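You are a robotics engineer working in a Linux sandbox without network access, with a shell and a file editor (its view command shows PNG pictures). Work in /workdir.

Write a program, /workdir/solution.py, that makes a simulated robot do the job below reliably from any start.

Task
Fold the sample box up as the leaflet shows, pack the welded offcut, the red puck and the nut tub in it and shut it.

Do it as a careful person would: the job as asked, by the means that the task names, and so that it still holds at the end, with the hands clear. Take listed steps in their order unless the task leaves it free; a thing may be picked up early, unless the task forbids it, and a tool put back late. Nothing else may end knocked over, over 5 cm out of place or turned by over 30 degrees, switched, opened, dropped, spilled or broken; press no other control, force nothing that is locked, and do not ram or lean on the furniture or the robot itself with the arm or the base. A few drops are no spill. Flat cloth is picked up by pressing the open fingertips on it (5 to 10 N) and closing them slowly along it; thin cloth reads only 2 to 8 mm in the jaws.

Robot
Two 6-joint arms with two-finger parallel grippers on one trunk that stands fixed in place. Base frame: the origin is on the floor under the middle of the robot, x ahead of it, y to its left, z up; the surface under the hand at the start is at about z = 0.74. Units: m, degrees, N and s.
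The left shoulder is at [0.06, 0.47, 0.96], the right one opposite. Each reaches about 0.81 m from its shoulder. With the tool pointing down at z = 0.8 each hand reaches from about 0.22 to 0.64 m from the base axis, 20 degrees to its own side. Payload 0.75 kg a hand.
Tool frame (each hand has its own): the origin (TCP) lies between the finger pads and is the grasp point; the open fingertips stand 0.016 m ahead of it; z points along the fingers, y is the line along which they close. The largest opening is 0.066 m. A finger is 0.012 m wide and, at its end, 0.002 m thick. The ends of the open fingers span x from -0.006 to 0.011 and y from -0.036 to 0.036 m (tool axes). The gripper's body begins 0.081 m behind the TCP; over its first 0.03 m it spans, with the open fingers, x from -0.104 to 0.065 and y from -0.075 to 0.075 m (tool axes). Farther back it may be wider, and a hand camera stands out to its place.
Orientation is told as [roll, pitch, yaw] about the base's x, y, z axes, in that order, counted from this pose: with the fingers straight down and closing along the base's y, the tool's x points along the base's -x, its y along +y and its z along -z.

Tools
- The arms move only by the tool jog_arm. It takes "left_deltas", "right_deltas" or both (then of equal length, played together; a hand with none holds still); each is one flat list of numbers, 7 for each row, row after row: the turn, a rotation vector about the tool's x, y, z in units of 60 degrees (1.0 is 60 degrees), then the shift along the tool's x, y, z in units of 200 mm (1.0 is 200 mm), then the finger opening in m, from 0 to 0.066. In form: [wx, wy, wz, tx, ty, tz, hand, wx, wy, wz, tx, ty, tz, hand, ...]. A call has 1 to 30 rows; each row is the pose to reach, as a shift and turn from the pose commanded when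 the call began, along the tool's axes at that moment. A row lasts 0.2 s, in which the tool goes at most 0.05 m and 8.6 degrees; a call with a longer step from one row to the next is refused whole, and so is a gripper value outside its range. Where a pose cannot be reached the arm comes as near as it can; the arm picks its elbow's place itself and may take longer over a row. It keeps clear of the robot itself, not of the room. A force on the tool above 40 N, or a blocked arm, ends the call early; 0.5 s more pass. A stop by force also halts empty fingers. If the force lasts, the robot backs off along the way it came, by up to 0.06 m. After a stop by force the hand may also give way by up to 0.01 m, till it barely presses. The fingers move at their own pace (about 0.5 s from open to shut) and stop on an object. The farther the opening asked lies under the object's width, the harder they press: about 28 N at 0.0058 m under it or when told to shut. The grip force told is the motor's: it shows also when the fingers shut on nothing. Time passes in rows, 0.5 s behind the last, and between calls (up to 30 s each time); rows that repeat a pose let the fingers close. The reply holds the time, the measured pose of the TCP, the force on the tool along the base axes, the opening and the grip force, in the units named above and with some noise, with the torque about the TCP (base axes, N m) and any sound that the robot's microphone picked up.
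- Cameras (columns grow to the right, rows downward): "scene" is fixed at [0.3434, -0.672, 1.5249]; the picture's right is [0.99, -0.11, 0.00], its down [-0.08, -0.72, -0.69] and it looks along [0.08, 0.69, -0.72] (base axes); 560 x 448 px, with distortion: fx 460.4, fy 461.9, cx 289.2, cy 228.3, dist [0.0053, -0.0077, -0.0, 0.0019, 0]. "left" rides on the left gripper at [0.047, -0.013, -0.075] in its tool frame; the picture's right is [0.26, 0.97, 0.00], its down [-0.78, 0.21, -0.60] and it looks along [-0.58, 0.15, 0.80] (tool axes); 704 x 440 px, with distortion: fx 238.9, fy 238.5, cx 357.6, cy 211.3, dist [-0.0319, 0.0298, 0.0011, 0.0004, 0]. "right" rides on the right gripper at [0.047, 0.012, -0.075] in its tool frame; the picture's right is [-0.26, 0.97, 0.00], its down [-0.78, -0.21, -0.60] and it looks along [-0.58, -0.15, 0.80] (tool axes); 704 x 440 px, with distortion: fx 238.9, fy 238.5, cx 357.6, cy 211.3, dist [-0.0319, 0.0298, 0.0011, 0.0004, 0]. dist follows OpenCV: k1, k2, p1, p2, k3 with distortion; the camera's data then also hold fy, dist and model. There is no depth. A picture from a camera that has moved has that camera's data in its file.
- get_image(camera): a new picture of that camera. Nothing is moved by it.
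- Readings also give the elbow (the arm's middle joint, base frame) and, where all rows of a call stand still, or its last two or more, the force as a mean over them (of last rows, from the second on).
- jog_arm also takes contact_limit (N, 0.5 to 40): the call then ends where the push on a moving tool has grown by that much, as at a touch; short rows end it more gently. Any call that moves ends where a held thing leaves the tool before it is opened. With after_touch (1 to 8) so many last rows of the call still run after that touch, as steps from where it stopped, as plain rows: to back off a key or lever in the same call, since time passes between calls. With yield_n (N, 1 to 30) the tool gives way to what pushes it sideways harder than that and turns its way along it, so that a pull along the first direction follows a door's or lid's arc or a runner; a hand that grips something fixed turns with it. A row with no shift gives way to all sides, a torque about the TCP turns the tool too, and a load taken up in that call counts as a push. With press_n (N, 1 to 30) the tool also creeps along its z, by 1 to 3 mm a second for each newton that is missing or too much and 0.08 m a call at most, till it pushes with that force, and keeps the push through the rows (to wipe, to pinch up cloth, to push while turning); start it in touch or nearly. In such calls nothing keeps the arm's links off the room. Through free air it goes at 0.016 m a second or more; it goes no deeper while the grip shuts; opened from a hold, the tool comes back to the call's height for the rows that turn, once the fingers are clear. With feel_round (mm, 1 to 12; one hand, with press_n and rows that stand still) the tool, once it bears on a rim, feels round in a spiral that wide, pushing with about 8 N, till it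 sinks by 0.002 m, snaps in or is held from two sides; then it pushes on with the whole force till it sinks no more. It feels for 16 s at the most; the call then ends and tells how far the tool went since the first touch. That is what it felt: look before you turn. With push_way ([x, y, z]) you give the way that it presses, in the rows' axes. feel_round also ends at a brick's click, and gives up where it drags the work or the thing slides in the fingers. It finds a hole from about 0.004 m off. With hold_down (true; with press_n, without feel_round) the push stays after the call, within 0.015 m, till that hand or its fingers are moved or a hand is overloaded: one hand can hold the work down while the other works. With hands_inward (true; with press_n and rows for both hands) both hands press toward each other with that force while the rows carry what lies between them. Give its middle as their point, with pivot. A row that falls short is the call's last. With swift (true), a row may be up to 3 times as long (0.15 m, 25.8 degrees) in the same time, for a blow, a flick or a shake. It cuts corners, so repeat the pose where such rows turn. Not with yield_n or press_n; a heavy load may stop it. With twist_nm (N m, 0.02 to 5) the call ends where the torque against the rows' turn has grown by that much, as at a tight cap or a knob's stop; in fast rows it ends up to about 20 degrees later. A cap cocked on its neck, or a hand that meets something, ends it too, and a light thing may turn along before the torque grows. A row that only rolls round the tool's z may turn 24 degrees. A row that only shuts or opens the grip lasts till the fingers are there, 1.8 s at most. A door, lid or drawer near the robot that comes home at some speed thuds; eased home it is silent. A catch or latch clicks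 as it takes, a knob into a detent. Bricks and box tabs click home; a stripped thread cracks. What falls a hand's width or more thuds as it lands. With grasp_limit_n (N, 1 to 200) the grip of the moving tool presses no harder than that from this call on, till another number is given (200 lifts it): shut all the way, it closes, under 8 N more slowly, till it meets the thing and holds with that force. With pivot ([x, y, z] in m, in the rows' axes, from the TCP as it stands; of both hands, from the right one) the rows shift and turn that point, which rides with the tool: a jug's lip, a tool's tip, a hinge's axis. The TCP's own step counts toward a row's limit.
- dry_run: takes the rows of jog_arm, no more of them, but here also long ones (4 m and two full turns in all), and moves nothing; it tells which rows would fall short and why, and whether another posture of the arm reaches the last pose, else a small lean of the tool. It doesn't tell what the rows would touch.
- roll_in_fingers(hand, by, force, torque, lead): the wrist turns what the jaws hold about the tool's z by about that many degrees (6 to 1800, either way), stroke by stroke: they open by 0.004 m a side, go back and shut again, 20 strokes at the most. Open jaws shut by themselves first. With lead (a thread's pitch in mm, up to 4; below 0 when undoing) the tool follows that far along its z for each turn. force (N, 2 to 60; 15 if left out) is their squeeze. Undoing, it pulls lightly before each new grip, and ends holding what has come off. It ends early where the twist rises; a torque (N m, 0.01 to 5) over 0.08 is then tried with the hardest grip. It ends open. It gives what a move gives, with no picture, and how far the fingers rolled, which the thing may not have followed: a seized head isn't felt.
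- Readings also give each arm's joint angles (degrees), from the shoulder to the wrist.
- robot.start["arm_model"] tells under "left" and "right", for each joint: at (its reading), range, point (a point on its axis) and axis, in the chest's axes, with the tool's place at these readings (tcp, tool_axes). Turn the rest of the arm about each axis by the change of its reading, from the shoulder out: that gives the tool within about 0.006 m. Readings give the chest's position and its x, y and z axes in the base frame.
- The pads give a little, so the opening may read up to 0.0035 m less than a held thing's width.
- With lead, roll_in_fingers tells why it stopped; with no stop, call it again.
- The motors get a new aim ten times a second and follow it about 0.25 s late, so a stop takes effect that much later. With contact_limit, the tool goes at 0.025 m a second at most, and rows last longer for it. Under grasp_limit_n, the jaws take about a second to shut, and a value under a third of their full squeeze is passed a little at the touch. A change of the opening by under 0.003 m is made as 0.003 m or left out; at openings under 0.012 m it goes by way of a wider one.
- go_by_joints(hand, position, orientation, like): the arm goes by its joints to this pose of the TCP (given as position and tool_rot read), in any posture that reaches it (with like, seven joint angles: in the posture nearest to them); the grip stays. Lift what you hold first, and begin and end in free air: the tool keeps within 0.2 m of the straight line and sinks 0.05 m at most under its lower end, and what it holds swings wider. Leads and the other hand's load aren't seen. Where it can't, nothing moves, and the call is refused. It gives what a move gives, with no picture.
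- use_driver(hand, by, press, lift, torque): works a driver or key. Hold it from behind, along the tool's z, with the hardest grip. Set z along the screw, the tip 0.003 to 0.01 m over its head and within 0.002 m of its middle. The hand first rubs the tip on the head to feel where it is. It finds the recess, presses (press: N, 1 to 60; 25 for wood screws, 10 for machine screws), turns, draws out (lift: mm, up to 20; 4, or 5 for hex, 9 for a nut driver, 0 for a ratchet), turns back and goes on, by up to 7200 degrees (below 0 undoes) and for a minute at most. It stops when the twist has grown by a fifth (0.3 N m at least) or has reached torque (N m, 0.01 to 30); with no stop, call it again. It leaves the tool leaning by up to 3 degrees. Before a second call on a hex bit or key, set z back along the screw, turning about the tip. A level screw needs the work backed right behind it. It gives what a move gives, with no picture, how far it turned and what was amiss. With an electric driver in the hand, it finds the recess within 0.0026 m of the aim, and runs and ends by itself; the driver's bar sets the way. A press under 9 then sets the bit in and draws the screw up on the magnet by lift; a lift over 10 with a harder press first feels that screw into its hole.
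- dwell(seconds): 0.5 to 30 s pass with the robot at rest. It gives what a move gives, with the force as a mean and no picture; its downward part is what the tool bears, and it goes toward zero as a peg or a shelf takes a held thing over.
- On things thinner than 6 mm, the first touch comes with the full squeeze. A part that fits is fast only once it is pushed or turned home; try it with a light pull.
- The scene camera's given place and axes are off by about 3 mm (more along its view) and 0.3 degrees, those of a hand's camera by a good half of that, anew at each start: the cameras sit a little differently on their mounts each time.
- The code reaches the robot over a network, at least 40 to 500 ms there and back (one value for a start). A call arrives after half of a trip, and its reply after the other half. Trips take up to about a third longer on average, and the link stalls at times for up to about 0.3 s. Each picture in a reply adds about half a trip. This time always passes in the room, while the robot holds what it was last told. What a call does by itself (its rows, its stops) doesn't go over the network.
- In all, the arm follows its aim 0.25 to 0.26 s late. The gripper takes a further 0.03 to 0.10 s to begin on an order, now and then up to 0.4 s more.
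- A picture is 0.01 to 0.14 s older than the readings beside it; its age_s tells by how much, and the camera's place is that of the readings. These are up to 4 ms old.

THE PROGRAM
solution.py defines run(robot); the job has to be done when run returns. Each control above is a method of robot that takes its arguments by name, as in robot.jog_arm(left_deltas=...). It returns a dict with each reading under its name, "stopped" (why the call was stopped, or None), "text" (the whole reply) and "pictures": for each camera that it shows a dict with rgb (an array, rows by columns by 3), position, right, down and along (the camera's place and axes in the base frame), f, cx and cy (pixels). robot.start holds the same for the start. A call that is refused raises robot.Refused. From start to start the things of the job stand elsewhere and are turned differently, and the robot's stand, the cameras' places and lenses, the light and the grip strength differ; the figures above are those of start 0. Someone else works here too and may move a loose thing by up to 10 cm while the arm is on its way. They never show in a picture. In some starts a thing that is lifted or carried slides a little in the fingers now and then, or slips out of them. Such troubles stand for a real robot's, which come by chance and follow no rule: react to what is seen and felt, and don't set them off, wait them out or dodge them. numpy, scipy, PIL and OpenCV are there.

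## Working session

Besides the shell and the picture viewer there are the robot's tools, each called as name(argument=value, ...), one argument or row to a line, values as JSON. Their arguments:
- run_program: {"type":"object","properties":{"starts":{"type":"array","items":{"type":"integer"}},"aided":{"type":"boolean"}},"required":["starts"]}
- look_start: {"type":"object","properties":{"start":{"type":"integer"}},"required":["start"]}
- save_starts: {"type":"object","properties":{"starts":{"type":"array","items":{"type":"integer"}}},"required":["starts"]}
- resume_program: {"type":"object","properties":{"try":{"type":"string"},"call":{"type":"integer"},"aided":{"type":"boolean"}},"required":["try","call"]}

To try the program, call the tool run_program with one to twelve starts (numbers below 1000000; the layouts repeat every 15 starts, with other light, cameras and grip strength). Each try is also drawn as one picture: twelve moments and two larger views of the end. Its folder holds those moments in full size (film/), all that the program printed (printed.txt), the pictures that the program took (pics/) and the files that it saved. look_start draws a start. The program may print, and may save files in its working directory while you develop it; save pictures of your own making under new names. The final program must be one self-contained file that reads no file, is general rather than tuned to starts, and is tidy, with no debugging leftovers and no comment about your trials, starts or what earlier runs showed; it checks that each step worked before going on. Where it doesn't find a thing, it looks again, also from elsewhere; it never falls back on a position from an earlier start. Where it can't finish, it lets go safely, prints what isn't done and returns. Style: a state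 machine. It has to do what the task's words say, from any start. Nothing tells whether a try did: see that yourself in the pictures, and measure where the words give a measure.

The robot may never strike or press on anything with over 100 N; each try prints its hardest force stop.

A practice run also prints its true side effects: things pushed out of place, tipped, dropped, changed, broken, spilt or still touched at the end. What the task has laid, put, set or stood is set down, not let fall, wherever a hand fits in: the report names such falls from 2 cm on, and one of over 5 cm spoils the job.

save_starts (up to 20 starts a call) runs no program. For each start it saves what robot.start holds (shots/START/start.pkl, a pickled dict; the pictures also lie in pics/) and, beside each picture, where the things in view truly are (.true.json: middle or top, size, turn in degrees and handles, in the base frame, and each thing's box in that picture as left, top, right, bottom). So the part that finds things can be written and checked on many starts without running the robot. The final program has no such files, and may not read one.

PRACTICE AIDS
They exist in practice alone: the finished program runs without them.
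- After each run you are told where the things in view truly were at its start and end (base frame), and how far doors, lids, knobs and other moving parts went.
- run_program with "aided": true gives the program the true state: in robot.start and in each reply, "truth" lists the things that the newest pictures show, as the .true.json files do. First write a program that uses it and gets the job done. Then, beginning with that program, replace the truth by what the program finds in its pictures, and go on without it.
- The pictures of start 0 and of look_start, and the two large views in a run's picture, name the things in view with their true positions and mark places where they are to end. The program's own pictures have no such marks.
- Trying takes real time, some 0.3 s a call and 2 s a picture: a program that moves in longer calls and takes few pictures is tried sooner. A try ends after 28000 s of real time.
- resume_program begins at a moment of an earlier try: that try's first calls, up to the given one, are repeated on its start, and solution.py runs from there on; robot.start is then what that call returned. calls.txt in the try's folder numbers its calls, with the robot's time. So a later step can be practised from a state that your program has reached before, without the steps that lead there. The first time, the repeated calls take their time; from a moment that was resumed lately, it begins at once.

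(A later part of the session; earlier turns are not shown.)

```bash
cd /workdir; sed -n 355,430p dev/core.py
```

```text
            spread[ARM[hand]] = [0.8, 0.8, 0.8, 2, 1.5, 2.5, 3, 3, 3]
        self.cov = np.diag(spread ** 2)
        self.mount = dict(MOUNT)

    def copy(self):
        other = Belief()
        other.x, other.cov, other.mount = self.x.copy(), self.cov.copy(), self.mount
        return other

    def reset(self, index, value, spread):
        index = np.arange(STATE_SIZE)[index]
        self.x[index], self.cov[index], self.cov[:, index] = value, 0, 0
        self.cov[index, index] = np.square(spread)

    def loosen(self, shift, turn):
        """Allow for the box having slid on the table."""
        self.cov[[0, 1, 5], [0, 1, 5]] += vec(shift, shift, turn) ** 2

    def expect(self, name, angle, spread):
        self.reset(SLOT[name], angle, spread)

    def angle(self, name):
        return self.x[SLOT[name]]

    def spread(self, name):
        return np.sqrt(self.cov[SLOT[name], SLOT[name]])

    @property
    def angles(self):
        return dict(zip(HINGES, self.x[ANGLES]))

    @property
    def origin(self):
        return self.x[:3].copy()

    @property
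    def axes(self):
        return rot(vec(self.x[3], self.x[4], 0)) @ rot(Z * self.x[5])

    def to_world(self, point):
        return self.origin + np.asarray(point, float) @ self.axes.T

    def to_box(self, point):
        return (point - self.origin) @ self.axes

    def placed(self):
        return place_panels(self.angles, self.origin, self.axes)

    def tool(self, hand, q):
        offsets = self.x[ARM[hand]]
        p, R, jacobian = forward(hand, q + offsets[:6])
        return p + offsets[6:], R, jacobian

    def joints(self, hand, p, R, near=None):
        offsets = self.x[ARM[hand]]
        return inverse(hand, p - offsets[6:], R, near) - offsets[:6]

    def seat(self, view, camera, given):
        """Put the view's camera where the estimate has it. Returns how it shifts and turns with the state."""
        change = np.zeros((6, STATE_SIZE))
        if camera == 'scene':
            view.eye, view.axes = given[0] + self.x[SCENE][:3], rot(self.x[SCENE][3:]) @ given[1]
            change[:, SCENE] = np.eye(6)
            return change
        p, R, jacobian = self.tool(camera, given)
        arm = R @ self.mount[camera][0]
        view.eye, view.axes = p + arm + self.x[JITTER][:3], rot(self.x[JITTER][3:]) @ R @ self.mount[camera][1]
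        jacobian[:3] += np.radians(np.cross(jacobian[3:].T, arm)).T
        change[:, ARM[camera]] = np.c_[jacobian, np.eye(6)[:, :3]]
        change[:, JITTER] = np.eye(6)
        return change

    def edges(self, view, camera_change):
        """The box's edges that the view should show: pixels, normals, their change with the state, and whether card lies behind."""
        placed = self.placed()
        R = np.array([placed[name][0] for name in NAMES])[EDGE_PANEL]
```

```bash
cd /workdir; sed -n 1,270p dev/steps.py
```

```text
from core import *
import itertools

# ---------------------------------------------------------------- skills

PRESS = 19.0      # holds the card down whichever way the joints' friction acts
LEVEL = -1.0      # the roll at which one fingertip is on the card and the other just over the table
GAPE = 58.0       # the opening with which the fingers go down over a wall
NOTHING = np.zeros((0, 4))


def surface_points(number, spacing=11):
    grid = np.mgrid[-121:121:spacing, -141:233:spacing].reshape(2, -1).T
    grid = grid[inside(PANELS[NAMES[number]].outline, grid)]
    return np.r_[np.c_[grid, np.full(len(grid), CARD / 2)], EDGE_POINT[EDGE_PANEL == number][::2]]


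SURFACE = {name: surface_points(number) for number, name in enumerate(NAMES)}


def other(hand):
    return 'left' if hand == 'right' else 'right'


def kind(name):
    return name if isinstance(name, str) else name[0]


def outward(name):
    """The way from a panel's crease to its far edge on the flat blank."""
    return np.cross(Z, PANELS[name].axis)


def length(name):
    return ((PANELS[name].outline - PANELS[name].pivot[:2]) @ outward(name)[:2]).max()


def crease_spots(name, beyond=0.0):
    """Places along a crease at which to work on it, so far beyond it."""
    places = {'side': (0, -35, 35), 'wing': (160, 145, 175), 'front ear': (98,), 'back ear': (101,)}.get(kind(name), (0, -40, 40))
    along = abs(PANELS[name].axis) * (name[1] if 'ear' in kind(name) else 1)
    return [PANELS[name].pivot * [1, 1, 0] + along * place + outward(name) * beyond for place in places]


def parked(hand):
    side = np.sign(SHOULDER[hand][1])
    return Aim([330, side * 330, 980], rot(Z * -side * 30) @ FINGERS_DOWN, OPEN)


def carried(aim, before, after):
    """The aim that lies to the box after a change as it did before."""
    return Aim(after.to_world(before.to_box(aim.p)), after.axes @ before.axes.T @ aim.R, aim.opening, aim.push)


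def leaning(hand, point, lean, swing=0.0):
    """Tool axes with the wrist leaned from over a point toward the shoulder, or `swing` beside that way."""
    way = point - SHOULDER[hand]
    return rot(Z * (atan2(way[1], way[0]) + swing)) @ rot(-Y * lean) @ FINGERS_DOWN


def within_reach(hand, aim):
    """The aim, drawn toward the shoulder if it lies too far from it."""
    excess = stretch(hand, aim.p, aim.R) - 592
    return aim.but(unit(SHOULDER[hand] - (aim.p - WRIST_TO_TCP * aim.R[:, 2])) * excess) if excess > 0 else aim


def swept(aims):
    return np.concatenate([hand_spheres(aim) for aim in aims])


def ranked(options):
    """The options (room, cost, plan) that have room, the best mix of room and cost first."""
    return sorted((option for option in options if option[0] > 0), key=lambda option: option[1] - min(option[0], 30))


def best(options, what):
    options = ranked(options)
    if not options:
        raise Trouble(f'no room to {what}')
    return options[0][2]


class Straddle:
    """Folding a flap up with one hand: one finger pins the panel that the flap is hinged to, and the
    other takes the flap's edge along by friction while the hand rolls about the pinning fingertip."""

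    def __init__(self, name, hand, spot, lean, flip):
        self.name, self.hand, self.spot, self.lean, self.flip = name, hand, spot, lean, flip
        self.outward, self.length = outward(name), length(name)
        self.most = 38 if 'ear' in kind(name) else 30
        self.begin_at(0)

    def begin_at(self, angle):
        self.start = max(angle, 0)
        self.inset = min(59.5 - self.length * cos(self.start) - 3 * sin(self.start), max(self.length + 3, 30))

    def aim(self, belief, roll, opening, lift=0.0, push=PRESS):
        R = tool_axes(belief.axes @ self.outward, self.lean, -roll, self.flip)
        pin = belief.to_world(self.spot - self.outward * self.inset + Z * (CARD + lift))
        return touch(pin, R, opening, -self.flip, -Z * push)

    def edge(self, angle, short=0.0):
        """The flap's outer face at its edge, or `short` of it, from the pinning fingertip: outward and up."""
        radius = self.length - short
        return vec(self.inset + radius * cos(angle) + 1.5 * sin(angle), radius * sin(angle) - 1.5 - 1.5 * cos(angle))

    def grip(self, angle):
        """Roll and opening that bring the flap to an angle."""
        edge, depth = self.edge(angle), min(self.edge(self.start)[1] + CARD, 14)
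        roll = np.clip(atan2(edge[1], edge[0]) - np.degrees(np.arcsin(min(1, depth / np.linalg.norm(edge)))), LEVEL, self.most)
        if angle - roll > 90:
            roll = min(atan2(*self.edge(angle, depth)[::-1]), self.most)
            return roll, self.inset * (cos(roll) + sin(roll) * cos(angle - roll) / sin(angle - roll)) + 1.5
        return roll, edge @ [cos(roll), sin(roll)] - 0.1 * (edge @ [-sin(roll), cos(roll)])

    def stroke(self, belief, goal):
        """The aims of one stroke and the angle it gets to: the edge sticks to the pad until the flap is well ahead of the roll."""
        end = next(angle for angle in range(int(self.start), 181) if angle >= goal or self.grip(angle)[0] >= self.most)
        if end - self.most > 58:
            end = goal
        grips = [self.grip(angle) for angle in np.linspace(self.start, end, int((end - self.start) / 7) + 2)]
        return [self.aim(belief, roll, max(opening - 4, 3)) for roll, opening in grips], end

    def outline(self, belief):
        return [self.aim(belief, LEVEL, OPEN, 45), self.aim(belief, LEVEL, OPEN), self.aim(belief, self.most, OPEN), self.aim(belief, self.most, 3)]


class Hands(Body):
    """What the hands can do with the box."""

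    def __init__(self, robot):
        super().__init__(robot)
        self.surroundings = NOTHING

    def box_points(self, angles=None, without=None):
        """What stands up of the box, as small spheres."""
        placed = place_panels({**self.belief.angles, **(angles or {})}, self.belief.origin, self.belief.axes)
        points = np.concatenate([SURFACE[name] @ R.T + t for name, (R, t) in placed.items() if without not in chain(name)])
        points = points[points[:, 2] > self.belief.origin[2] + 12]
        return np.c_[points, np.full(len(points), CARD / 2)] if len(points) else np.array([[0,0,0,1.]])

    def room(self, hand, aims, obstacles):
        obstacles = np.r_[self.surroundings, obstacles]
        least = np.inf
        for aim in aims:
            least = min(least, freedom(hand, aim, obstacles))
            if least <= 0:
                break
        return least

    def travel(self, goals, height=None):
        """Take the hands through free air to the goals: up, across by their joints, and down."""
        height = height or self.box_points()[:, 2].max() + 35
        paths = {}
        for hand, goal in goals.items():
            start = self.aim(hand).but(push=np.zeros(3))
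            ends = [within_reach(hand, aim.but(Z * max(0, height - min(aim.fingertip(1)[2], aim.fingertip(-1)[2])))) for aim in (start, goal)]
            a, b = (inverse(hand, aim.p, aim.R) for aim in ends)
            paths[hand] = [ends[0]]
            for share in np.linspace(0, 1, 7)[1:]:
                R = forward(hand, a + (b - a) * share)[1]
                paths[hand].append(within_reach(hand, Aim(ends[0].p + (ends[1].p - ends[0].p) * share, R, goal.opening)))
            paths[hand].append(goal)
        self.move(paths, step=32, turn=7, stay=1, free=True, grasp_limit_n=200)

    def park(self, *hands):
        goals = {hand: parked(hand) for hand in hands if np.linalg.norm(self.aim(hand).p - parked(hand).p) > 20}
        if goals:
            self.travel(goals)

    def approach(self, hand, aim, height):
        """Bring a hand over an aim and look; returns the aim, moved along with what the look has corrected."""
        before = self.belief.copy()
        self.travel({hand: within_reach(hand, aim.but(Z * height, push=np.zeros(3)))})
        self.look(hand)
        return carried(aim, before, self.belief)

    def let_up(self, hand, lift=0.0):
        """Take a press off, and the fingers up by `lift`."""
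        eased = self.aim(hand).but(push=np.zeros(3))
        self.move({hand: [eased, within_reach(hand, eased.but(Z * lift))]}, step=15, free=lift > 10, stay=1)

    def let_go(self, hand, opening=GAPE):
        self.move({hand: [self.aim(hand).but(opening=opening, push=np.zeros(3))]}, stay=2)
        self.let_up(hand, 50)

    # ---- pressing

    def plan_pin(self, hand, spots, obstacles):
        """The ways in which a hand's closed fingers can press on one of some spots of the flat card."""
        for spot, lean, swing, spin in itertools.product(spots, (0, 12, 22, 32, 42), (0, -25, 25, -50, 50), (0, -45, 45)):
            if lean or not swing:
                point = self.belief.to_world(spot + Z * CARD)
                aim = touch(point, leaning(hand, point, lean, swing) @ rot(Z * spin), 0, push=-Z * PRESS)
                yield self.room(hand, [aim, aim.but(Z * 45)], obstacles), 0.25 * lean + 0.05 * abs(swing) + 0.05 * abs(spin), aim

    def press(self, hand, aim):
        aim = self.approach(hand, aim, 45)
        eased = aim.but(push=np.zeros(3))
        self.reach({hand: eased.but(Z * 7)}, within=2.5, step=15)
        self.move({hand: [eased, aim]}, step=4, stay=1)
        self.report('pressed', hand)

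    # ---- pinching

    def pinch_aims(self, name, rolls=(0, 12, 24)):
        """The ways in which a hand can take a raised side wall or ear by its faces, each with its cost."""
        across = self.belief.axes @ outward(name)
        spots = [spot + X * name[1] * 4 for spot in crease_spots(name)] if 'ear' in kind(name) else crease_spots(name)
        for spot, lean, roll, flip in itertools.product(spots, range(-50, 51, 10), rolls, (1, -1)):
            point = self.belief.to_world(spot + Z * 6 + outward(name) * 4 * sin(roll))
            yield 0.25 * abs(lean) + 0.5 * roll, touch(point, tool_axes(across, lean, roll, flip), 0)

    def handles(self):
        angle = self.belief.angle
        return [name for name in HINGES if angle(name) > 55 and (kind(name) == 'side' or 'ear' in kind(name) and angle(PANELS[name].parent) < 5)]

    def pinch(self, hand, aim, opening=GAPE):
        aim = self.approach(hand, aim.but(opening=opening), 50)
        self.reach({hand: aim}, within=2, step=15)
        self.move({hand: [aim.but(opening=0)]}, stay=2)
        self.report('pinched', hand)
        if self.arms[hand].opening < 0.5:
            raise Trouble('the fingers closed on nothing')

    # ---- folding a flap with one hand

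    def plan_straddle(self, name):
        obstacles = self.box_points(without=name)
        options = []
        for hand, (rank, spot), lean, flip in itertools.product(HANDS, enumerate(crease_spots(name)), (0, -10, 10, -18, 18, -25, 25, -32, 32), (1, -1)):
            fold = Straddle(name, hand, spot, lean, flip)
            options.append((self.room(hand, fold.outline(self.belief), obstacles), 0.6 * abs(lean) + 3 * (rank > 0), fold))
        return options

    def straddle(self, name, goal, enough):
        """Fold a flap toward `goal`, stroke by stroke, until it stays at `enough`."""
        belief, fold = self.belief, best(self.plan_straddle(name), f'fold the {kind(name)}')
        hand = fold.hand
        print('   straddle', hand, fold.spot, fold.lean, fold.flip)
        self.park(other(hand))
        fold.begin_at(belief.angle(name))
        self.travel({hand: fold.aim(belief, LEVEL, OPEN, 45, 0)})
        self.look(hand)
        for _ in range(7):
            fold.begin_at(belief.angle(name))
            self.reach({hand: fold.aim(belief, LEVEL, OPEN, 8, 0)}, step=15)
            if fold.start < 5:
                self.look(hand)
            self.move({hand: [fold.aim(belief, LEVEL, OPEN, 0, 0), fold.aim(belief, LEVEL, OPEN)]}, step=4, stay=1)
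            self.report('pinned', hand, True)
            path, end = fold.stroke(belief, goal)
            rolled = fold.aim(belief, fold.grip(fold.start)[0], OPEN)
            self.move({hand: [rolled, path[0]]}, turn=4, step=5, stay=2, grasp_limit_n=9)
            self.move({hand: path}, turn=4, step=5, stay=3, grasp_limit_n=9 if end < 100 else 22)
            self.report(f'stroke to {end}', hand)
            freed = path[-1].but(path[-1].R[:, 1] * fold.flip * (OPEN - path[-1].opening) / 2, OPEN, np.zeros(3))
            self.move({hand: [freed, freed.but(Z * 12), fold.aim(belief, LEVEL, OPEN, 22, 0)]}, step=8, stay=1, free=True, grasp_limit_n=200)
            belief.loosen(3, 1.5)
            self.look(hand, name, np.arange(fold.start, max(0.5 * end, fold.start) + 12, 11))
            self.report('rest', hand, True)
            if belief.angle(name) >= enough:
                return self.let_up(hand, 30)
        raise Trouble(f'the {kind(name)} does not stay up')

    # ---- moving the blank by a handle

    def carry(self, place):
        """Slide the box on the table to a place (x, y, heading)."""
        belief, steps = self.belief, []
```

```bash
cd /workdir; sed -n 270,500p dev/steps.py; cat dev/roll.py
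```

```text
        belief, steps = self.belief, []
        start = belief.x[[0, 1, 5]]
        for share in np.linspace(0, 1, 5):
            steps.append(belief.copy())
            steps[-1].x[[0, 1, 5]] = start + share * vec(*(place[:2] - start[:2]), wrap(place[2] - start[2]))
        obstacles = self.box_points()
        hand, aim = best(((min(self.room(hand, [aim.but(opening=GAPE)], obstacles),
                               self.room(hand, [carried(aim, belief, step) for step in steps[2::2]], NOTHING)), cost, (hand, aim))
                          for handle in self.handles() for hand in HANDS for cost, aim in self.pinch_aims(handle)), 'move the box')
        self.park(other(hand))
        self.pinch(hand, aim)
        held = self.aim(hand)
        self.move({hand: [carried(held, belief, step).but(Z * 2) for step in steps] + [carried(held, belief, steps[-1])]}, step=12, turn=4, stay=1)
        self.let_go(hand)
        belief.x[[0, 1, 5]] = steps[-1].x[[0, 1, 5]]
        belief.loosen(6, 4)
        self.look(hand)
        self.report('carried', hand, True)

    # ---- breaking a fresh crease with both hands

    def swing(self, aim, name, angles, share):
        """The aims that carry a pinched point round a crease, with the hand taking a share of the turn."""
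        pivot, axis = self.belief.to_world(PANELS[name].pivot), self.belief.axes @ PANELS[name].axis
        return [Aim(pivot + rot(axis * angle) @ (aim.p - pivot), rot(axis * angle * share) @ aim.R, aim.opening) for angle in angles]

    def swung_points(self, name, angle):
        pivot, axis = self.belief.to_world(PANELS[name].pivot), self.belief.axes @ PANELS[name].axis
        points = self.box_points()
        swung = pivot + (points[:, :3] - pivot) @ rot(axis * angle).T
        return np.r_[points, np.c_[swung, points[:, 3]][swung[:, 2] > TABLE]]

    def plan_bend(self, name, handle, angle, share):
        lifted = name in chain(handle)
        angles = np.linspace(0, angle if lifted else -angle, 9)
        spots = crease_spots(name, -45) + crease_spots(name, -57) if lifted else crease_spots(name, 7)
        flat, raised = self.box_points(), self.box_points({name: angle}) if lifted else self.swung_points(name, -angle)
        grips = ranked((min(self.room(hand, [aim.but(opening=GAPE)], flat), self.room(hand, self.swing(aim, name, angles[4::4], share), NOTHING)),
                        cost, (hand, aim)) for hand in HANDS for cost, aim in self.pinch_aims(handle))
        options = []
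        for room, cost, (hand, aim) in sum(([g for g in grips if g[2][0] == hand][:7:2] for hand in HANDS), []):
            obstacles = np.r_[raised, swept(self.swing(aim.but(opening=GAPE), name, angles[::2], share))]
            options += [(min(room, o[0]), cost + o[1] - min(room,30) - min(o[0],30), (hand, aim, o[2])) for o in self.plan_pin(other(hand), spots, obstacles)]
        return options

    def bend(self, name, handle, angle, share):
        """One hand pins the card on one side of a crease, and the other swings what is on its other side by a handle."""
        belief = self.belief
        lifted = name in chain(handle)
        angles = np.linspace(0, angle if lifted else -angle, 9)
        options = self.plan_bend(name, handle, angle, share)
        hand, grip, pin = best(options, f'bend the {kind(name)}')
        print('   bend', name, hand, belief.to_box(grip.fingertip()), grip.R[:, 2] @ belief.axes * 10, 'pin', belief.to_box(pin.fingertip()), pin.R[:, 2] @ belief.axes * 10, ranked(options)[0][0])
        before = belief.copy()
        self.park(other(hand))
        self.pinch(hand, grip)
        self.press(other(hand), carried(pin, before, belief))
        path = self.swing(self.aim(hand), name, angles, share)
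        for part in (path[1:4], path[4:7], path[7:]):
            self.move({hand: part}, step=12, turn=4, stay=1)
            self.report('swung', [hand, other(hand)])
        self.move({hand: path[:2:-1] if lifted else path[::-1]}, step=15, stay=1)
        self.let_go(hand)
        self.let_up(other(hand), 50)
        belief.loosen(4, 2)
        belief.expect(name, 0.45 * angle if lifted else 12, 10)
        self.look(other(hand))
        self.look(hand)
        self.report('bent', None, True)

    # ---- ears

    def ear_point(self, name, angle, face):
        """Where the middle of the closed fingers is, level with an ear's top edge, when they touch its outer (-1) or inner face."""
        R, t = place_panels({PANELS[name].parent: 90, name: angle}, self.belief.origin, self.belief.axes)[name]
        pivot = PANELS[name].pivot
        return R @ vec(name[1] * 116, pivot[1] + np.sign(pivot[1]) * 29, CARD / 2 + 10.5 * face) + t

    def ear_path(self, hand, name, angles, lean, face):
        R = leaning(hand, self.ear_point(name, 70, face), lean)
        return [Aim.tip(self.ear_point(name, angle, face) + R[:, 2] * 19, R, 0) for angle in angles]

    def plan_ear(self, name, start, end):
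        wall = PANELS[name].parent
        obstacles = self.box_points({wall: 90})
        options = []
        for holder in HANDS:
            hand = other(holder)
            grips = ranked((self.room(holder, [aim.but(opening=GAPE)], obstacles), cost, aim) for cost, aim in self.pinch_aims(wall, (0,)))
            for lean in range(0, 45, 6):
                path = self.ear_path(hand, name, np.linspace(start, end, 4), lean, np.sign(start - end))
                own, needed = self.room(hand, path, obstacles), swept(path)
                options += [(min(own, room, 2 * gap_between(needed, hand_spheres(grip))), cost + 0.5 * lean, (holder, grip, lean))
                            for room, cost, grip in grips]
        return options

    def turn_ear(self, name, end):
        """One hand holds the side wall upright and down, and the other pushes its ear round."""
        belief, wall = self.belief, PANELS[name].parent
        face = 1 if end < belief.angle(name) else -1
        start = belief.angle(name) + 18 * face
        holder, grip, lean = best(self.plan_ear(name, start, end), f'turn the {kind(name)}')
        hand = other(holder)
        print('   ear', name, holder, belief.to_box(grip.fingertip()), grip.R[:, 2] @ belief.axes * 10, 'lean', lean)
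        self.park(hand)
        self.pinch(holder, grip)
        self.move({holder: [self.aim(holder).but(-Z * 3), self.aim(holder).but(-Z * 3, push=-Z * 15)]}, stay=1)
        rest = belief.angle(wall)
        belief.expect(wall, 88, 6)
        belief.loosen(3, 2)
        self.travel({hand: self.ear_path(hand, name, [start], lean, face)[0].but(Z * 40)})
        self.look(hand)
        self.reach({hand: self.ear_path(hand, name, [start], lean, face)[0]}, within=3, step=15)
        self.report('beside ear', hand, True)
        for part in np.array_split(np.linspace(start, end, 13)[1:], 3):
            self.shove({hand: self.ear_path(hand, name, part, lean, face)}, step=8)
            self.report('pushed', hand)
        back = self.ear_path(hand, name, [end + 45 * face], lean, face)[0]
        self.move({hand: [back, within_reach(hand, back.but(Z * 45))]}, step=12, free=True)
        self.let_go(holder)
        belief.expect(name, 72 if face < 0 else 0, 12)
        belief.expect(wall, max(rest, 50), 8)
        belief.loosen(3, 2)
        self.look(hand)
        self.look(holder)
        self.report('ear', None, True)

    def plan_tuck(self, name, start, end):
        obstacles, others = self.box_points(), self.box_points(without=PANELS[name].parent)
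        options = []
        for hand in HANDS:
            for lean in range(0, 45, 6):
                path = self.ear_path(hand, name, np.linspace(start, end, 4), lean, -1)
                own = self.room(hand, path, others)
                if own > 0:
                    spots = [vec(x * name[1], -22, 0) for x in (-50, 0, 45)]
                    options += [(min(own, room), cost + 0.5 * lean, (hand, lean, pin))
                                for room, cost, pin in self.plan_pin(other(hand), spots, np.r_[obstacles, swept(path)])]
        return options

    def tuck_ear(self, name, end):
        belief = self.belief
        start = belief.angle(name) - 22
        hand, lean, pin = best(self.plan_tuck(name, start, end), f'turn the {kind(name)}')
        print('   tuck', name, hand, lean, belief.to_box(pin.fingertip()), pin.R[:, 2] @ belief.axes * 10)
        self.park(hand)
        self.press(other(hand), pin)
        self.travel({hand: self.ear_path(hand, name, [start], lean, -1)[0].but(Z * 40)})
        self.look(hand)
        self.reach({hand: self.ear_path(hand, name, [start], lean, -1)[0]}, within=3, step=15)
        for part in np.array_split(np.linspace(start, end, 13)[1:], 3):
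            self.shove({hand: self.ear_path(hand, name, part, lean, -1)}, step=8)
            self.report('pushed', hand)
        self.move({hand: self.ear_path(hand, name, [end], lean, -1)}, stay=1)
        self.report('pushed', hand)
        back = self.ear_path(hand, name, [end - 50], lean, -1)[0]
        self.move({hand: [back, within_reach(hand, back.but(Z * 45))]}, step=12, free=True)
        self.let_up(other(hand), 50)
        belief.expect(name, 82, 10)
        belief.loosen(3, 2)
        self.look(hand)
        self.report('ear', None, True)

    # ---- the lid

    def plan_hold(self, hand, s, lid, obstacles):
        """The ways in which a hand can hold a side wall down while the lid comes over as far as `lid`."""
        now, then = self.box_points(None, ('side', s)), self.box_points({'back': 90, 'lid': lid}, ('side', s))
        for y, lean, flip in itertools.product((10, -5, -20), (-55, -45, -35, -25, 25, 35, 45, 55), (1, -1)):
            aim = touch(self.belief.to_world(vec(84 * s, y, 21)), tool_axes(self.belief.axes @ X, lean, 0, flip), 0)
            yield min(self.room(hand, [aim.but(opening=36)], np.r_[now, obstacles]), self.room(hand, [aim], then)), 0.1 * abs(lean) - 0.3 * y, aim

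    def hold(self, hand, aim):
        self.pinch(hand, aim, 36)
        self.move({hand: [self.aim(hand).but(push=-Z * 14)]}, stay=1)

    def lid_path(self, R, x, stations, push=0.0):
        """Closed fingers push the lid's end with their side while it leans out, and then its face with their tip."""
        behind = self.belief.axes[:, 1]
        side = unit(behind - R[:, 2] * (behind @ R[:, 2]))
        aims = []
        for back, lid, gap in stations:
            axes, shift = place_panels({'back': back, 'lid': lid}, self.belief.origin, self.belief.axes)['lid']
            if axes[:, 2] @ R[:, 2] < 0.4:
                aims.append(Aim.tip(axes @ vec(x, 204, 0) + shift + R[:, 2] * 16 + side * 10 + behind * gap, R, 0))
            else:
                aims.append(touch(axes @ vec(x, 190, -gap) + shift, R, 0, push=-Z * push, normal=-axes[:, 2]))
        return aims

    def lid_stations(self, end):
        back, lid = self.belief.angle('back'), self.belief.angle('lid')
        return [(back, lid, 30)] + [(back + (90 - back) * k, lid + max(15 - lid, 0) * k, 0) for k in (0, 0.2, 0.4, 0.6, 0.8, 1)] \
            + [(90, max(angle, lid), 0) for angle in range(26, end + 1, 12)]

    def plan_push(self, hand, x, stations):
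        obstacles = self.box_points()
        for lean, swing, spin in itertools.product((25, 35, 45), (0, -25, 25, -50, 50), (0, -45, 45)):
            R = leaning(hand, self.belief.to_world(vec(x, 60, 0)), lean, swing) @ rot(Z * spin)
            if -R[:, 2] @ self.belief.axes[:, 1] > 0.35:
                path = self.lid_path(R, x, stations[::2] + stations[-1:])
                yield min(self.room(hand, path[:1], obstacles), self.room(hand, path, NOTHING)), 0.05 * abs(swing) + 0.05 * abs(spin), R

    def push_lid(self, hand, R, x, stations):
        self.travel({hand: self.lid_path(R, x, stations)[0].but(Z * 35)})
        self.look(hand)
        path = self.lid_path(R, x, stations)
        self.reach({hand: path[0]}, within=3)
        for aim in path[1:]:
            self.move({hand: [aim]}, step=10)
            self.report('lid', HANDS)
        return path

    def plan_shut(self, end):
        stations = self.lid_stations(end)
        options = []
        for hand, s in itertools.product(HANDS, (1, -1)):
            for room, cost, R in ranked(self.plan_push(hand, 20 * s, stations + [(90, 90, 0)]))[:3]:
                needed = swept(self.lid_path(R, 20 * s, stations[-3:]))
                options += [(min(room, o[0]), cost + o[1] - min(room,30) - min(o[0],30), (hand, R, s, o[2],room,o[0])) for o in self.plan_hold(other(hand), s, end, needed)]
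        return options

    def start_shut(self, end):
        B=self.belief
        hand,R,s,hold,r1,r2=best(self.plan_shut(end),'shut'); print(hand,R[:,2]@B.axes*10,s,B.to_box(hold.fingertip()),hold.R[:,2]@B.axes*10,r1,r2)
        self.park(hand)
        self.hold(other(hand),hold)
        return hand,R,s,self.push_lid(hand,R,20*s,self.lid_stations(end))
from steps import *
def dirn(a): return vec(0,-cos(a),sin(a))
def strip(front,top,inner,r):
    """point of the inner wall's outer face and its normal"""
    d=front+top+inner
    return PANELS['front'].pivot+37.2*dirn(front)+6.7*dirn(front+top)+r*dirn(d)+1.5*dirn(d-90),dirn(d-90)
def at(u,z): return vec(0,-59.2-u,z),Z
def roll_path(B,s,flip,end_lean):
    """s: the side that the trailing finger holds"""
    def aim(spot,turn,roll,lean,opening,x=42):
        across=B.axes@(X*s*cos(turn)-Y*sin(turn))
        return touch(B.to_world(spot[0]+X*s*x),tool_axes(across,-s*lean,roll,flip),opening,-flip,normal=B.axes@spot[1])
    P={}
    P['lift']=[aim(at(98,3),0,0,30,0),aim(at(73,4),0,0,30,0)]+[aim(strip(f,0,0,r),0,0,l,0) for f,r,l in ((20,27,30),(35,26,30),(50,26,28),(65,26,26),(80,26,24),(90,26,22))]
    P['over']=[aim(strip(91,t,12,26),0,r,l,o) for t,r,l,o in ((3,6,16,30),(18,13,10,66),(33,20,5,66),(48,25,2,66),(60,25,2,66))]
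    P['side']=[aim(strip(91,62,12,26),0,25,2,48),aim(strip(91,78,12,26),0,18,4,45),aim(strip(90,90,14,26),0,10,6,43)]
    P['pivot']=[aim(strip(90,90,14,26),t,10,6+(end_lean-6)*t/90,o) for t,o in ((0,66),(30,66),(60,66),(90,66),(90,40))]
    P['die']=[aim(at(u,z),90,r,end_lean,o) for u,z,r,o in ((-28,27,8,34),(-25,21,5,30),(-23,16,3,27),(-22,11,0,26),(-22,5,0,26))]
    P['shut']=[aim(at(-3.5,5),90,0,end_lean,0)]
    return P
def plan(b,hand,s):
    B=b.belief; out=[]
    for flip in (1,-1):
        for el in (10,0,-10,-20,-30):
            P=roll_path(B,s,flip,el); allp=sum(P.values(),[])
            r=b.room(hand,allp,NOTHING)
            if r<=0: continue
            ob=np.r_[b.box_points({('side',-s):90}),swept(allp[::2])]
            g=ranked((min(r,b.room(other(hand),[a.but(opening=GAPE)],ob)),c+0.2*abs(el),(flip,el,a)) for c,a in b.pinch_aims(('side',-s),(0,)))
            out+=g[:1]
    return out
```

```bash
cd /workdir; cat dev/sight.py dev/ts.py dev/aid.py dev/head.py dev/mock.py dev/dry.py p.sh
```

```text
from core import *
import itertools

# ---------------------------------------------------------------- finding things by their outlines


def is_red(c):
    return (c[..., 0] > 1.9 * c[..., 1]) & (c[..., 0] > 1.7 * c[..., 2]) & (c[..., 0] > 45)


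def is_yellow(c):
    return (c[..., 2] < 0.45 * c[..., 1]) & (c[..., 0] > 0.9 * c[..., 1]) & (c[..., 0] < 1.5 * c[..., 1]) & (c[..., 1] > 70)


def is_colourless(c):
    return ~(is_green(c) | is_card(c) | is_red(c) | is_yellow(c))


def morph(mask, operation, size):
    return cv2.morphologyEx(mask.astype(np.uint8), operation, cv2.getStructuringElement(cv2.MORPH_ELLIPSE, (size, size))) > 0


def blobs(mask):
    """The connected parts of a mask, the largest first: their areas, middles and labels, and the picture of the labels."""
    count, labels, stats, middles = cv2.connectedComponentsWithStats(mask.astype(np.uint8))
    order = 1 + np.argsort(-stats[1:, cv2.CC_STAT_AREA])
    return stats[order, cv2.CC_STAT_AREA], middles[order], order, labels


def robot_pixels(view):
    """The large dark parts of a picture."""
    areas, _, numbers, labels = blobs(morph(is_dark(view.rgb) & is_colourless(view.rgb), cv2.MORPH_CLOSE, 5))
    return morph(np.isin(labels, numbers[areas > 2500]), cv2.MORPH_DILATE, 5)


def evidence(view, colour):
    """For each pixel: 1 where it has a colour, -1 where it has another, and 0 where the robot hides what is there."""
    smooth = cv2.blur(view.rgb, (3, 3))
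    against = ~is_colourless(smooth) if colour in (is_red, is_yellow) else True
    return np.where(robot_pixels(view), 0, np.where(colour(smooth), 1, -1 * against)).astype(np.float32)


def silhouette(view, solids):
    mask = np.zeros(view.rgb.shape[:2], np.uint8)
    for points in solids:
        cv2.fillConvexPoly(mask, cv2.convexHull((16 * view.project(points)).clip(-1e5, 1e5).astype(np.int32)), 1, shift=4)
    return mask


def total(values, mask):
    return cv2.mean(values, mask)[0] * cv2.countNonZero(mask)


def climb(score, x, steps, halvings):
    """Pattern search for the x with the highest score."""
    x = np.array(x, float)
    top = score(x)
    for halving in range(halvings):
        moves = [move for move in np.r_[np.diag(steps), -np.diag(steps)] / 2 ** halving if move.any()]
        for _ in range(12):
            scores = [score(x + move) for move in moves]
            if max(scores) <= top:
                break
            x, top = x + moves[np.argmax(scores)], max(scores)
    return x, top


def posed(points, pose):
    return points @ rot(Z * pose[3]).T + pose[:3]


def match(view, values, solids, starts, steps, halvings):
    """The pose (x, y, z, heading) at which some solids cover the evidence best, and how sure that is, up to 1."""
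    def outline(pose):
        return silhouette(view, [posed(points, pose) for points in solids])

    def score(pose):
        return total(values, outline(pose))
    pose, _ = max((climb(score, start, steps, 1) for start in starts), key=lambda found: found[1])
    pose, top = climb(score, pose, np.array(steps) / 2, halvings)
    mask = outline(pose)
    area = cv2.countNonZero(mask) + 1
    rim = morph(mask, cv2.MORPH_DILATE, 2 * int(2 + np.sqrt(area) / 12) + 1) & ~morph(mask, cv2.MORPH_DILATE, 3)
    return pose, top / area - (1 + values[rim].sum() / (rim.sum() + 1)) / 2


def seek_box(view, angles, headings):
    """Look for the box all over a view."""
    values = evidence(view, is_card)
    solids = [np.c_[PANELS[name].outline, np.full(len(PANELS[name].outline), CARD)] @ R.T + t for name, (R, t) in place_panels(angles).items()]
    middle = np.concatenate(solids).mean(0)
    areas, middles = blobs(morph(values > 0, cv2.MORPH_OPEN, 3))[:2]
    spots = [spot for spot in view.on_level(middles[:4], TABLE + middle[2]) if in_work_area(spot)] if len(areas) else []
    if not spots:
        return None, -1
    return match(view, values, solids, [(*(spots[0] - rot(Z * heading) @ middle)[:2], TABLE, heading) for heading in headings], (16, 16, 0, 10), 3)


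def in_work_area(point):
    return 170 < point[0] < 740 and abs(point[1]) < 560


def disc(radius, *levels):
    return np.array([(radius * cos(a), radius * sin(a), z) for a in range(0, 360, 15) for z in levels])


def block(*spans):
    return np.array(list(itertools.product(*spans)), float)


class Item:
    """A thing to pack. Its pose is the place of its foot and the heading of its length; the fingers take it by its width."""

    def __init__(self, name, colour, solids, slot):
        self.name, self.colour, self.solids, self.slot = name, colour, solids, vec(*slot, CARD)
        self.length, self.width, self.height = np.concatenate(solids).max(0) * [2, 2, 1]
        self.round = len(solids) == 1
        self.pose = None

    def fit(self, view, values, pose, lifted=False):
        turns = (0,) if self.round or lifted else range(0, 180, 30)
        return match(view, values, self.solids, [pose + vec(0, 0, 0, turn) for turn in turns], (4, 4, 4 * lifted, 0 if self.round else 10), 3)

    def seek(self, view):
        """Look for the item all over a view."""
        values = evidence(view, self.colour)
        found = [(None, -1)]
        for area, middle in zip(*blobs(morph(morph(values > 0, cv2.MORPH_OPEN, 3), cv2.MORPH_CLOSE, 5))[:2]):
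            pose = vec(*view.on_level([middle], TABLE + 0.7 * self.height)[0, :2], TABLE, 0)
            if area > 40 and in_work_area(pose) and 0.3 < area / (silhouette(view, [posed(s, pose) for s in self.solids]).sum() + 1) < 2.5:
                found.append(self.fit(view, values, pose))
        return max(found, key=lambda result: result[1])

    def spheres(self):
        return np.array([(*posed(vec(x, y, self.height - 12), self.pose), 14) for x in (-1, 1) * vec(self.length / 2 - 12) for y in (-9, 9)])


def things_to_pack():
    channel = [block((-25, 25), (-20, 20), (0, 3))] + [block((-25, 25), (17 * s, 20 * s), (0, 22)) for s in (1, -1)]
    return [Item('welded offcut', is_colourless, channel, (-45, -3)),
            Item('red puck', is_red, [disc(20, 0, 20)], (6, 19)),
            Item('nut tub', is_yellow, [disc(21, 21, 26)], (49, -3))]


class Table:
    """The outline of the table's top, and what else stands on it, from some views."""

    def __init__(self, views):
        cells = np.stack(np.meshgrid(np.arange(150, 900, 5.0), np.arange(-750, 750, 5.0), TABLE, indexing='ij'), -1)[:, :, 0]
        green, white = np.zeros((2, *cells.shape[:2]), bool)
        for view in views:
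            pixels = view.project(cells)
            colours = view.colours(pixels) * ((cells - view.eye) @ view.axes[:, 2] > 50)[..., None]
            green |= morph(is_green(colours), cv2.MORPH_OPEN, 3)
            white |= is_colourless(colours) & (colours.min(-1) > 110)
        areas, _, numbers, labels = blobs(green)
        self.outline = cv2.convexHull(cells[np.isin(labels, numbers[areas > 300])][:, :2].astype(np.float32))
        areas, _, numbers, labels = blobs(morph(morph(white & ~green, cv2.MORPH_CLOSE, 7), cv2.MORPH_OPEN, 7))
        taken = np.isin(labels, numbers[areas > 400])
        feet = [cell for cell in cells[::4, ::4][taken[::4, ::4]] if self.margin(cell) > 25 and cell[0] < 780]
        self.feet = np.array(feet).reshape(-1, 3)
        self.obstacles = np.array([(*foot[:2], z, 16) for foot in feet for z in TABLE + np.arange(15, 160, 28)]).reshape(-1, 4)

    def margin(self, point):
        """How far within the table's edge a point lies."""
        return cv2.pointPolygonTest(self.outline, (float(point[0]), float(point[1])), True)
from sight import *
import pickle,time,sys,glob
np.set_printoptions(precision=1,suppress=True,linewidth=200)
P=np.load('true_start_pose.npy'); ims=[]
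for f in sorted(glob.glob('../runs/062*/data.pkl')):
    D=pickle.load(open(f,'rb')); k=int(f.split('start')[1].split('/')[0]); B=Belief(); B.mount=D['mount']; t=time.time()
    V=[]
    for d in D['data']:
        v=View(d['pic']); v.camera=d['cam']; v.tag=d['tag']; v.given=(v.eye,v.axes) if d['cam']=='scene' else d['q']; B.seat(v,v.camera,v.given); V.append(v)
    S=V[:5]; res=[seek_box(v,{},range(0,360,30)) for v in S]
    print(k,[(None if p is None else (np.r_[p[:2]-P[k%15][:2],wrap(p[3]-P[k%15][2])].round()).tolist(),round(q,2)) for p,q in res],round(time.time()-t,1))
    i=np.argmax([q for p,q in res]); B.reset([0,1,5],res[i][0][[0,1,3]],[25,25,6])
    print('  fit',[(lambda a,b:f'{len(a)}/{len(b)}')(*B.absorb(v,v.camera,v.given)) for v in [S[i]]+S[::-1]],B.x[[0,1,5]]-P[k%15])
    for v in V: B.seat(v,v.camera,v.given)
    t=time.time()
    for it in things_to_pack():
        T=D['truth'][it.name]; c=np.r_[1000*np.array(T['centre'][:2]),T['yaw']]; o=[]
        for v in S+[v for v in V if v.tag.startswith(it.name)]:
            p,q=it.seek(v)
            o.append('-' if p is None else f"{q:.2f}({p[0]-c[0]:.0f},{p[1]-c[1]:.0f}"+('' if it.round else f",{(p[3]-c[2]+90)%180-90:.0f}")+')')
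        print('  ',it.name[:6],*o)
    T=Table(S); print('   t',round(time.time()-t,1),'edge',[round(400-T.margin((400,y))) for y in (-200,0,200)],len(T.feet))
    g=np.stack(np.meshgrid(np.arange(900,150,-2.5),np.arange(750,-750,-2.5),TABLE,indexing='ij'),-1)[:,:,0]
    im=np.max([v.colours(v.project(g)) for v in S[2:4]],0).astype(np.uint8)[...,::-1].copy()
    px=lambda p:(int((750-p[1])/2.5),int((900-p[0])/2.5))
    cv2.polylines(im,[np.array([px(p) for p in T.outline[:,0]])],True,(0,0,255))
    for p in T.feet: cv2.circle(im,px(p),2,(255,0,0),-1)
    ims.append(im)
ims.append(ims[0]*0); cv2.imwrite('../v/m.png',np.vstack([np.hstack(ims[i:i+2]) for i in (0,2,4)]))
import os,pickle,re,sys
from core import *
import core
np.set_printoptions(precision=1,suppress=True,linewidth=220)
KNOWN=set(['stopped','text','time','chest position','chest axes','truth','pictures','arm_model','taken','stops so far'])
TRUE={'front':'front wall','top':'wall top','inner':'inner wall','back':'back wall','lid':'lid','flap':'lid flap'}
for s,n in ((1,'right'),(-1,'left')):
    TRUE['side',s]=n+' side'; TRUE['front ear',s]=n+' front ear'; TRUE['back ear',s]=n+' back ear'; TRUE['wing',s]=n+' lid wing'
def short(k): return k if isinstance(k,str) else ''.join(w[0] for w in k[0].split()).upper()+'+-'[k[1]<0]
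def draw(belief,view,path,scale=1):
    im=cv2.resize(view.rgb.astype(np.uint8)[...,::-1].copy(),None,fx=scale,fy=scale,interpolation=cv2.INTER_CUBIC)
    idx,px,n,_,oc=belief.edges(view,np.zeros((6,STATE_SIZE)))
    for i,p,o in zip(idx,px,oc):
        cv2.circle(im,tuple(int(v) for v in np.round(((p+.5)*scale-.5)*4)),3,((255,0,0) if o else (0,255,255)) if i in view.fitting else (0,0,255),-1,cv2.LINE_AA,2)
    cv2.imwrite(path,im)
class Dev:
    """mixin: logging, truth, saved shots, resume"""
    def call(self,control,**kw):
        r=super().call(control,**kw); self.n=getattr(self,'n',0)+1; self.last=r
        if r.get('truth'): self.T={t['name'].replace('sample box ',''):t for t in r['truth']}
        ex={k:v for k,v in r.items() if k not in KNOWN and not k.startswith(('left_','right_')) and 'joints allow' not in k}
        for l in r.get('text','').split('\n'):
            if re.search('sound|click|thud|heard|micro',l): print('   SOUND',self.n,l[:120])
        if ex or r.get('stopped'): print('   !!',self.n,str(r.get('stopped') or ex)[:150])
        if 'left_force' in r:
            with open('log.pkl','ab') as f: pickle.dump((self.n,control,{h:(a.q,a.sent.copy(),a.way.copy(),a.push,a.force,np.array(r[h+'_wrist_torque']),a.opening,r[h+'_grasp_force'],a.resting) for h,a in self.arms.items()},self.true_angles()),f)
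        return r
    def picture(self,camera):
        p=super().picture(camera); self.lastpic=p; return p
    def look(self,camera,*a,**k):
        before=self.belief.copy(); v=super().look(camera,*a,**k)
        pickle.dump(dict(cam=camera,pic=self.lastpic,q={h:a.q for h,a in self.arms.items()},o={h:a.opening for h,a in self.arms.items()},x=before.x,cov=before.cov,mount=before.mount,after=self.belief.x,truth=getattr(self,'T',None)),open(f'look_{self.n:03d}.pkl','wb'))
        draw(self.belief,v,f'look_{self.n:03d}.jpg')
        return v
    def true_angles(self): return {k:self.T[v]['now'] for k,v in TRUE.items() if v in getattr(self,'T',{})}
    def report(self,tag='',hand=None,est=False):
        A=self.true_angles(); P=self.__dict__.setdefault('told',{}); s=''
        for k,a in A.items():
            e=self.belief.angle(k); off=est and abs(e-a)>4
            if abs(a-P.get(k,0))>2.4 or off: s+=f' {short(k)}={a:.0f}'+(f'({e:.0f})' if off else ''); P[k]=a
        t=getattr(self,'T',{}).get('sample box')
        if t:
            c=np.r_[1000*np.array(t['centre']),t['yaw']]
            if abs(c-P.get('box',0)).max()>3: s+=f" box{c.round().astype(int)}"; P['box']=c
            d=self.belief.x[[0,1,5]]-c[[0,1,3]]; d[2]=wrap(d[2])
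            if est and abs(d).max()>5: s+=f' OFF{d}'
        for h in ([hand] if isinstance(hand,str) else hand or []):
            a=self.actual(h); m=self.aim(h); i=lambda v:np.round(v).astype(int)
            s+=f' |{h[0]} e{i((a.p-m.p)@self.belief.axes)} o{a.opening:.1f} F{i(self.arms[h].force@self.belief.axes)}'
        print(f'[{self.n}] {tag}:{s}')
    def show(self,*names,hands=HANDS):
        A=self.true_angles(); B=self.belief
        print('      ',' '.join(f"{short(k)}={A[k]:.1f}" if k in A else f'{short(k)}=?' for k in names),*[B.to_box(self.actual(h).fingertip(f)) for h in hands for f in ((1,-1) if self.arms[h].opening>5 else (0,))])
    def seed(self):
        self.n=0; st=self.robot.start; self.T={t['name'].replace('sample box ',''):t for t in st['truth']}
        k=int(re.search(r'start(\d+)',os.getcwd()).group(1))%15
        self.belief.reset([0,1,5],np.load('/workdir/dev/true_start_pose.npy')[k],[3,3,1])
        for h in HANDS: self.belief.mount[h]=calibrate_mount(h,st['pictures'][h],66)
    def save(self):
        pickle.dump((self.n,self.belief.x,self.belief.cov,self.belief.mount,{h:dict(a.__dict__) for h,a in self.arms.items()},getattr(self,'memory',None)),open(f'state_{self.n:03d}.pkl','wb')); print('   saved',self.n)
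    def load(self,path):
        self.n,self.belief.x,self.belief.cov,self.belief.mount,arms,mem=pickle.load(open('/workdir/runs/'+path,'rb'))
        for h,d in arms.items(): self.arms[h].__dict__.update(d)
        if mem is not None: self.memory=mem
class DevBody(Dev,Body): pass
def down(heading,lean=0,spin=0): return rot(Z*heading)@rot(-Y*lean)@FINGERS_DOWN@rot(Z*spin)
def tips(b,h,tag=''):
    a=b.actual(h); o=[]; B=b.belief
    for fi in (-1,1):
        c=B.to_box(np.array([(x,y*fi,0) for x in (-4.8,4.8) for y in (0,2.6)])@a.R.T+a.fingertip(fi))
        o.append(np.r_[B.to_box(a.fingertip(fi))[:2],c[:,2].min()])
    A=' '.join(f'{short(k)}={v:.0f}' for k,v in b.true_angles().items() if abs(v)>0.9)
    t=getattr(b,'T',{}).get('sample box',dict(centre=[],yaw=0))
    print(f'[{b.n}]',tag,o[0],o[1],f"o={a.opening:.1f}/{b.arms[h].aimed_opening:.1f} g={b.arms[h].grip}",'F',b.arms[h].force@B.axes,A,[round(1000*v) for v in t['centre']],t['yaw'])
import sys; sys.path.insert(0,'/workdir/dev')
from aid import *
from steps import *
class D(Dev,Hands): pass
def run(robot):
    try: job(robot)
    except Trouble as e: print('TROUBLE',e)
    except Exception:
        import traceback; print(traceback.format_exc()[-900:])
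    print(' '*3000)
FE,BE,SN,SF,WN,WF,FF,BF=('front ear',-1),('back ear',-1),('side',-1),('side',1),('wing',-1),('wing',1),('front ear',1),('back ear',1)
"""kinematic stand-in: no physics, the belief's expectations are taken as true"""
import sys,pickle,time; sys.path.insert(0,'/workdir/dev')
from core import *
np.set_printoptions(precision=0,suppress=True,linewidth=220)
class R0:
    def __init__(s,k): s.start=pickle.load(open(f'/workdir/shots/{k}/start.pkl','rb'))
class Mock:
    t=0; n=0; quiet=True
    def call(self,control,**kw):
        self.n+=1
        if control=='jog_arm':
            self.t+=0.7+0.2*max(len(v)//7 for k,v in kw.items() if k.endswith('deltas'))
            for k,v in kw.items():
                if k.endswith('deltas'):
                    r=np.array(v).reshape(-1,7); d=np.diff(np.r_[np.zeros((1,7)),r],axis=0)
                    if np.linalg.norm(d[:,3:6],axis=1).max()*200>50: print('!! step too long',np.linalg.norm(d[:,3:6],axis=1)*200)
                    Rs=[np.eye(3)]+[rot(x*60) for x in r[:,:3]]
                    if max(np.linalg.norm(rotvec(a.T@b)) for a,b in zip(Rs,Rs[1:]))>8.6: print('!! turn too long')
            for a in self.arms.values(): a.q=a.resting.copy(); a.opening=a.aimed_opening
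            g=gap_between(*[hand_spheres(self.actual(h)) for h in HANDS])
            if g<3: print('!! hands gap',round(g))
        return {'stopped':None}
    def look(self,*a,**k): self.t+=0.3
    def picture(self,*a,**k): pass
    def report(self,tag='',*a,**k):
        if not self.quiet: print(tag)
    def save(self): print('  t',round(self.t),'n',self.n)
    def seed(self):
        self.belief.reset([0,1,5],np.load('/workdir/dev/true_start_pose.npy')[self.k],[3,3,1])
def make(cls,k):
    b=type('M',(Mock,cls),{})(R0(k)); b.k=k; return b
def why(hand,aim,ob=np.zeros((0,4))):
    q=inverse(hand,aim.p,aim.R); sp=hand_spheres(aim); c,r=sp[:,:3],sp[:,3]
    m=dict(reach=590-stretch(hand,aim.p,aim.R),plate=(np.hypot(np.maximum(c[:,0]-177,0),np.maximum(c[:,2]-830,0))-r).min()-18,table=3*((c[:,2]-r).min()-TABLE-6),obst=2*gap_between(sp,ob))
    for j,v in enumerate(2*np.minimum(q-EASY_RANGE[:,0],EASY_RANGE[:,1]-q)): m[f'q{j}({q[j]:.0f})']=v
    k=min(m,key=m.get); return m[k],k
def worst(hand,aims,ob=np.zeros((0,4))):
    v,k=min(why(hand,a,ob) for a in aims); return f'{k}:{v:.0f}'
"""run solution.py's job() on the kinematic stand-in"""
from mock import *
import aid, importlib, os
sys.path.insert(0,'/workdir'); import solution
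class M(Mock,solution.D):
    def look(self,camera,name=None,guesses=()):
        self.t+=.3
        if name: self.belief.expect(name,max(guesses)-8,1)
    def call(self,control,**kw):
        r=Mock.call(self,control,**kw)
        for a in self.arms.values(): a.opening=max(a.opening,1.8)
        return r
    def true_angles(self): return {k:self.belief.angle(k) for k in HINGES}
solution.D=M; M.k=int(sys.argv[1]) if len(sys.argv)>1 else 13
try: solution.job(R0(M.k))
except Trouble as e: print('TROUBLE',e)
#!/bin/bash
# print the printed.txt of the newest N runs
for d in $(ls -d runs/* | tail -${1:-1}); do echo "== $d"; grep -v '^ *$' $d/printed.txt | cut -c1-${2:-230}; done
```

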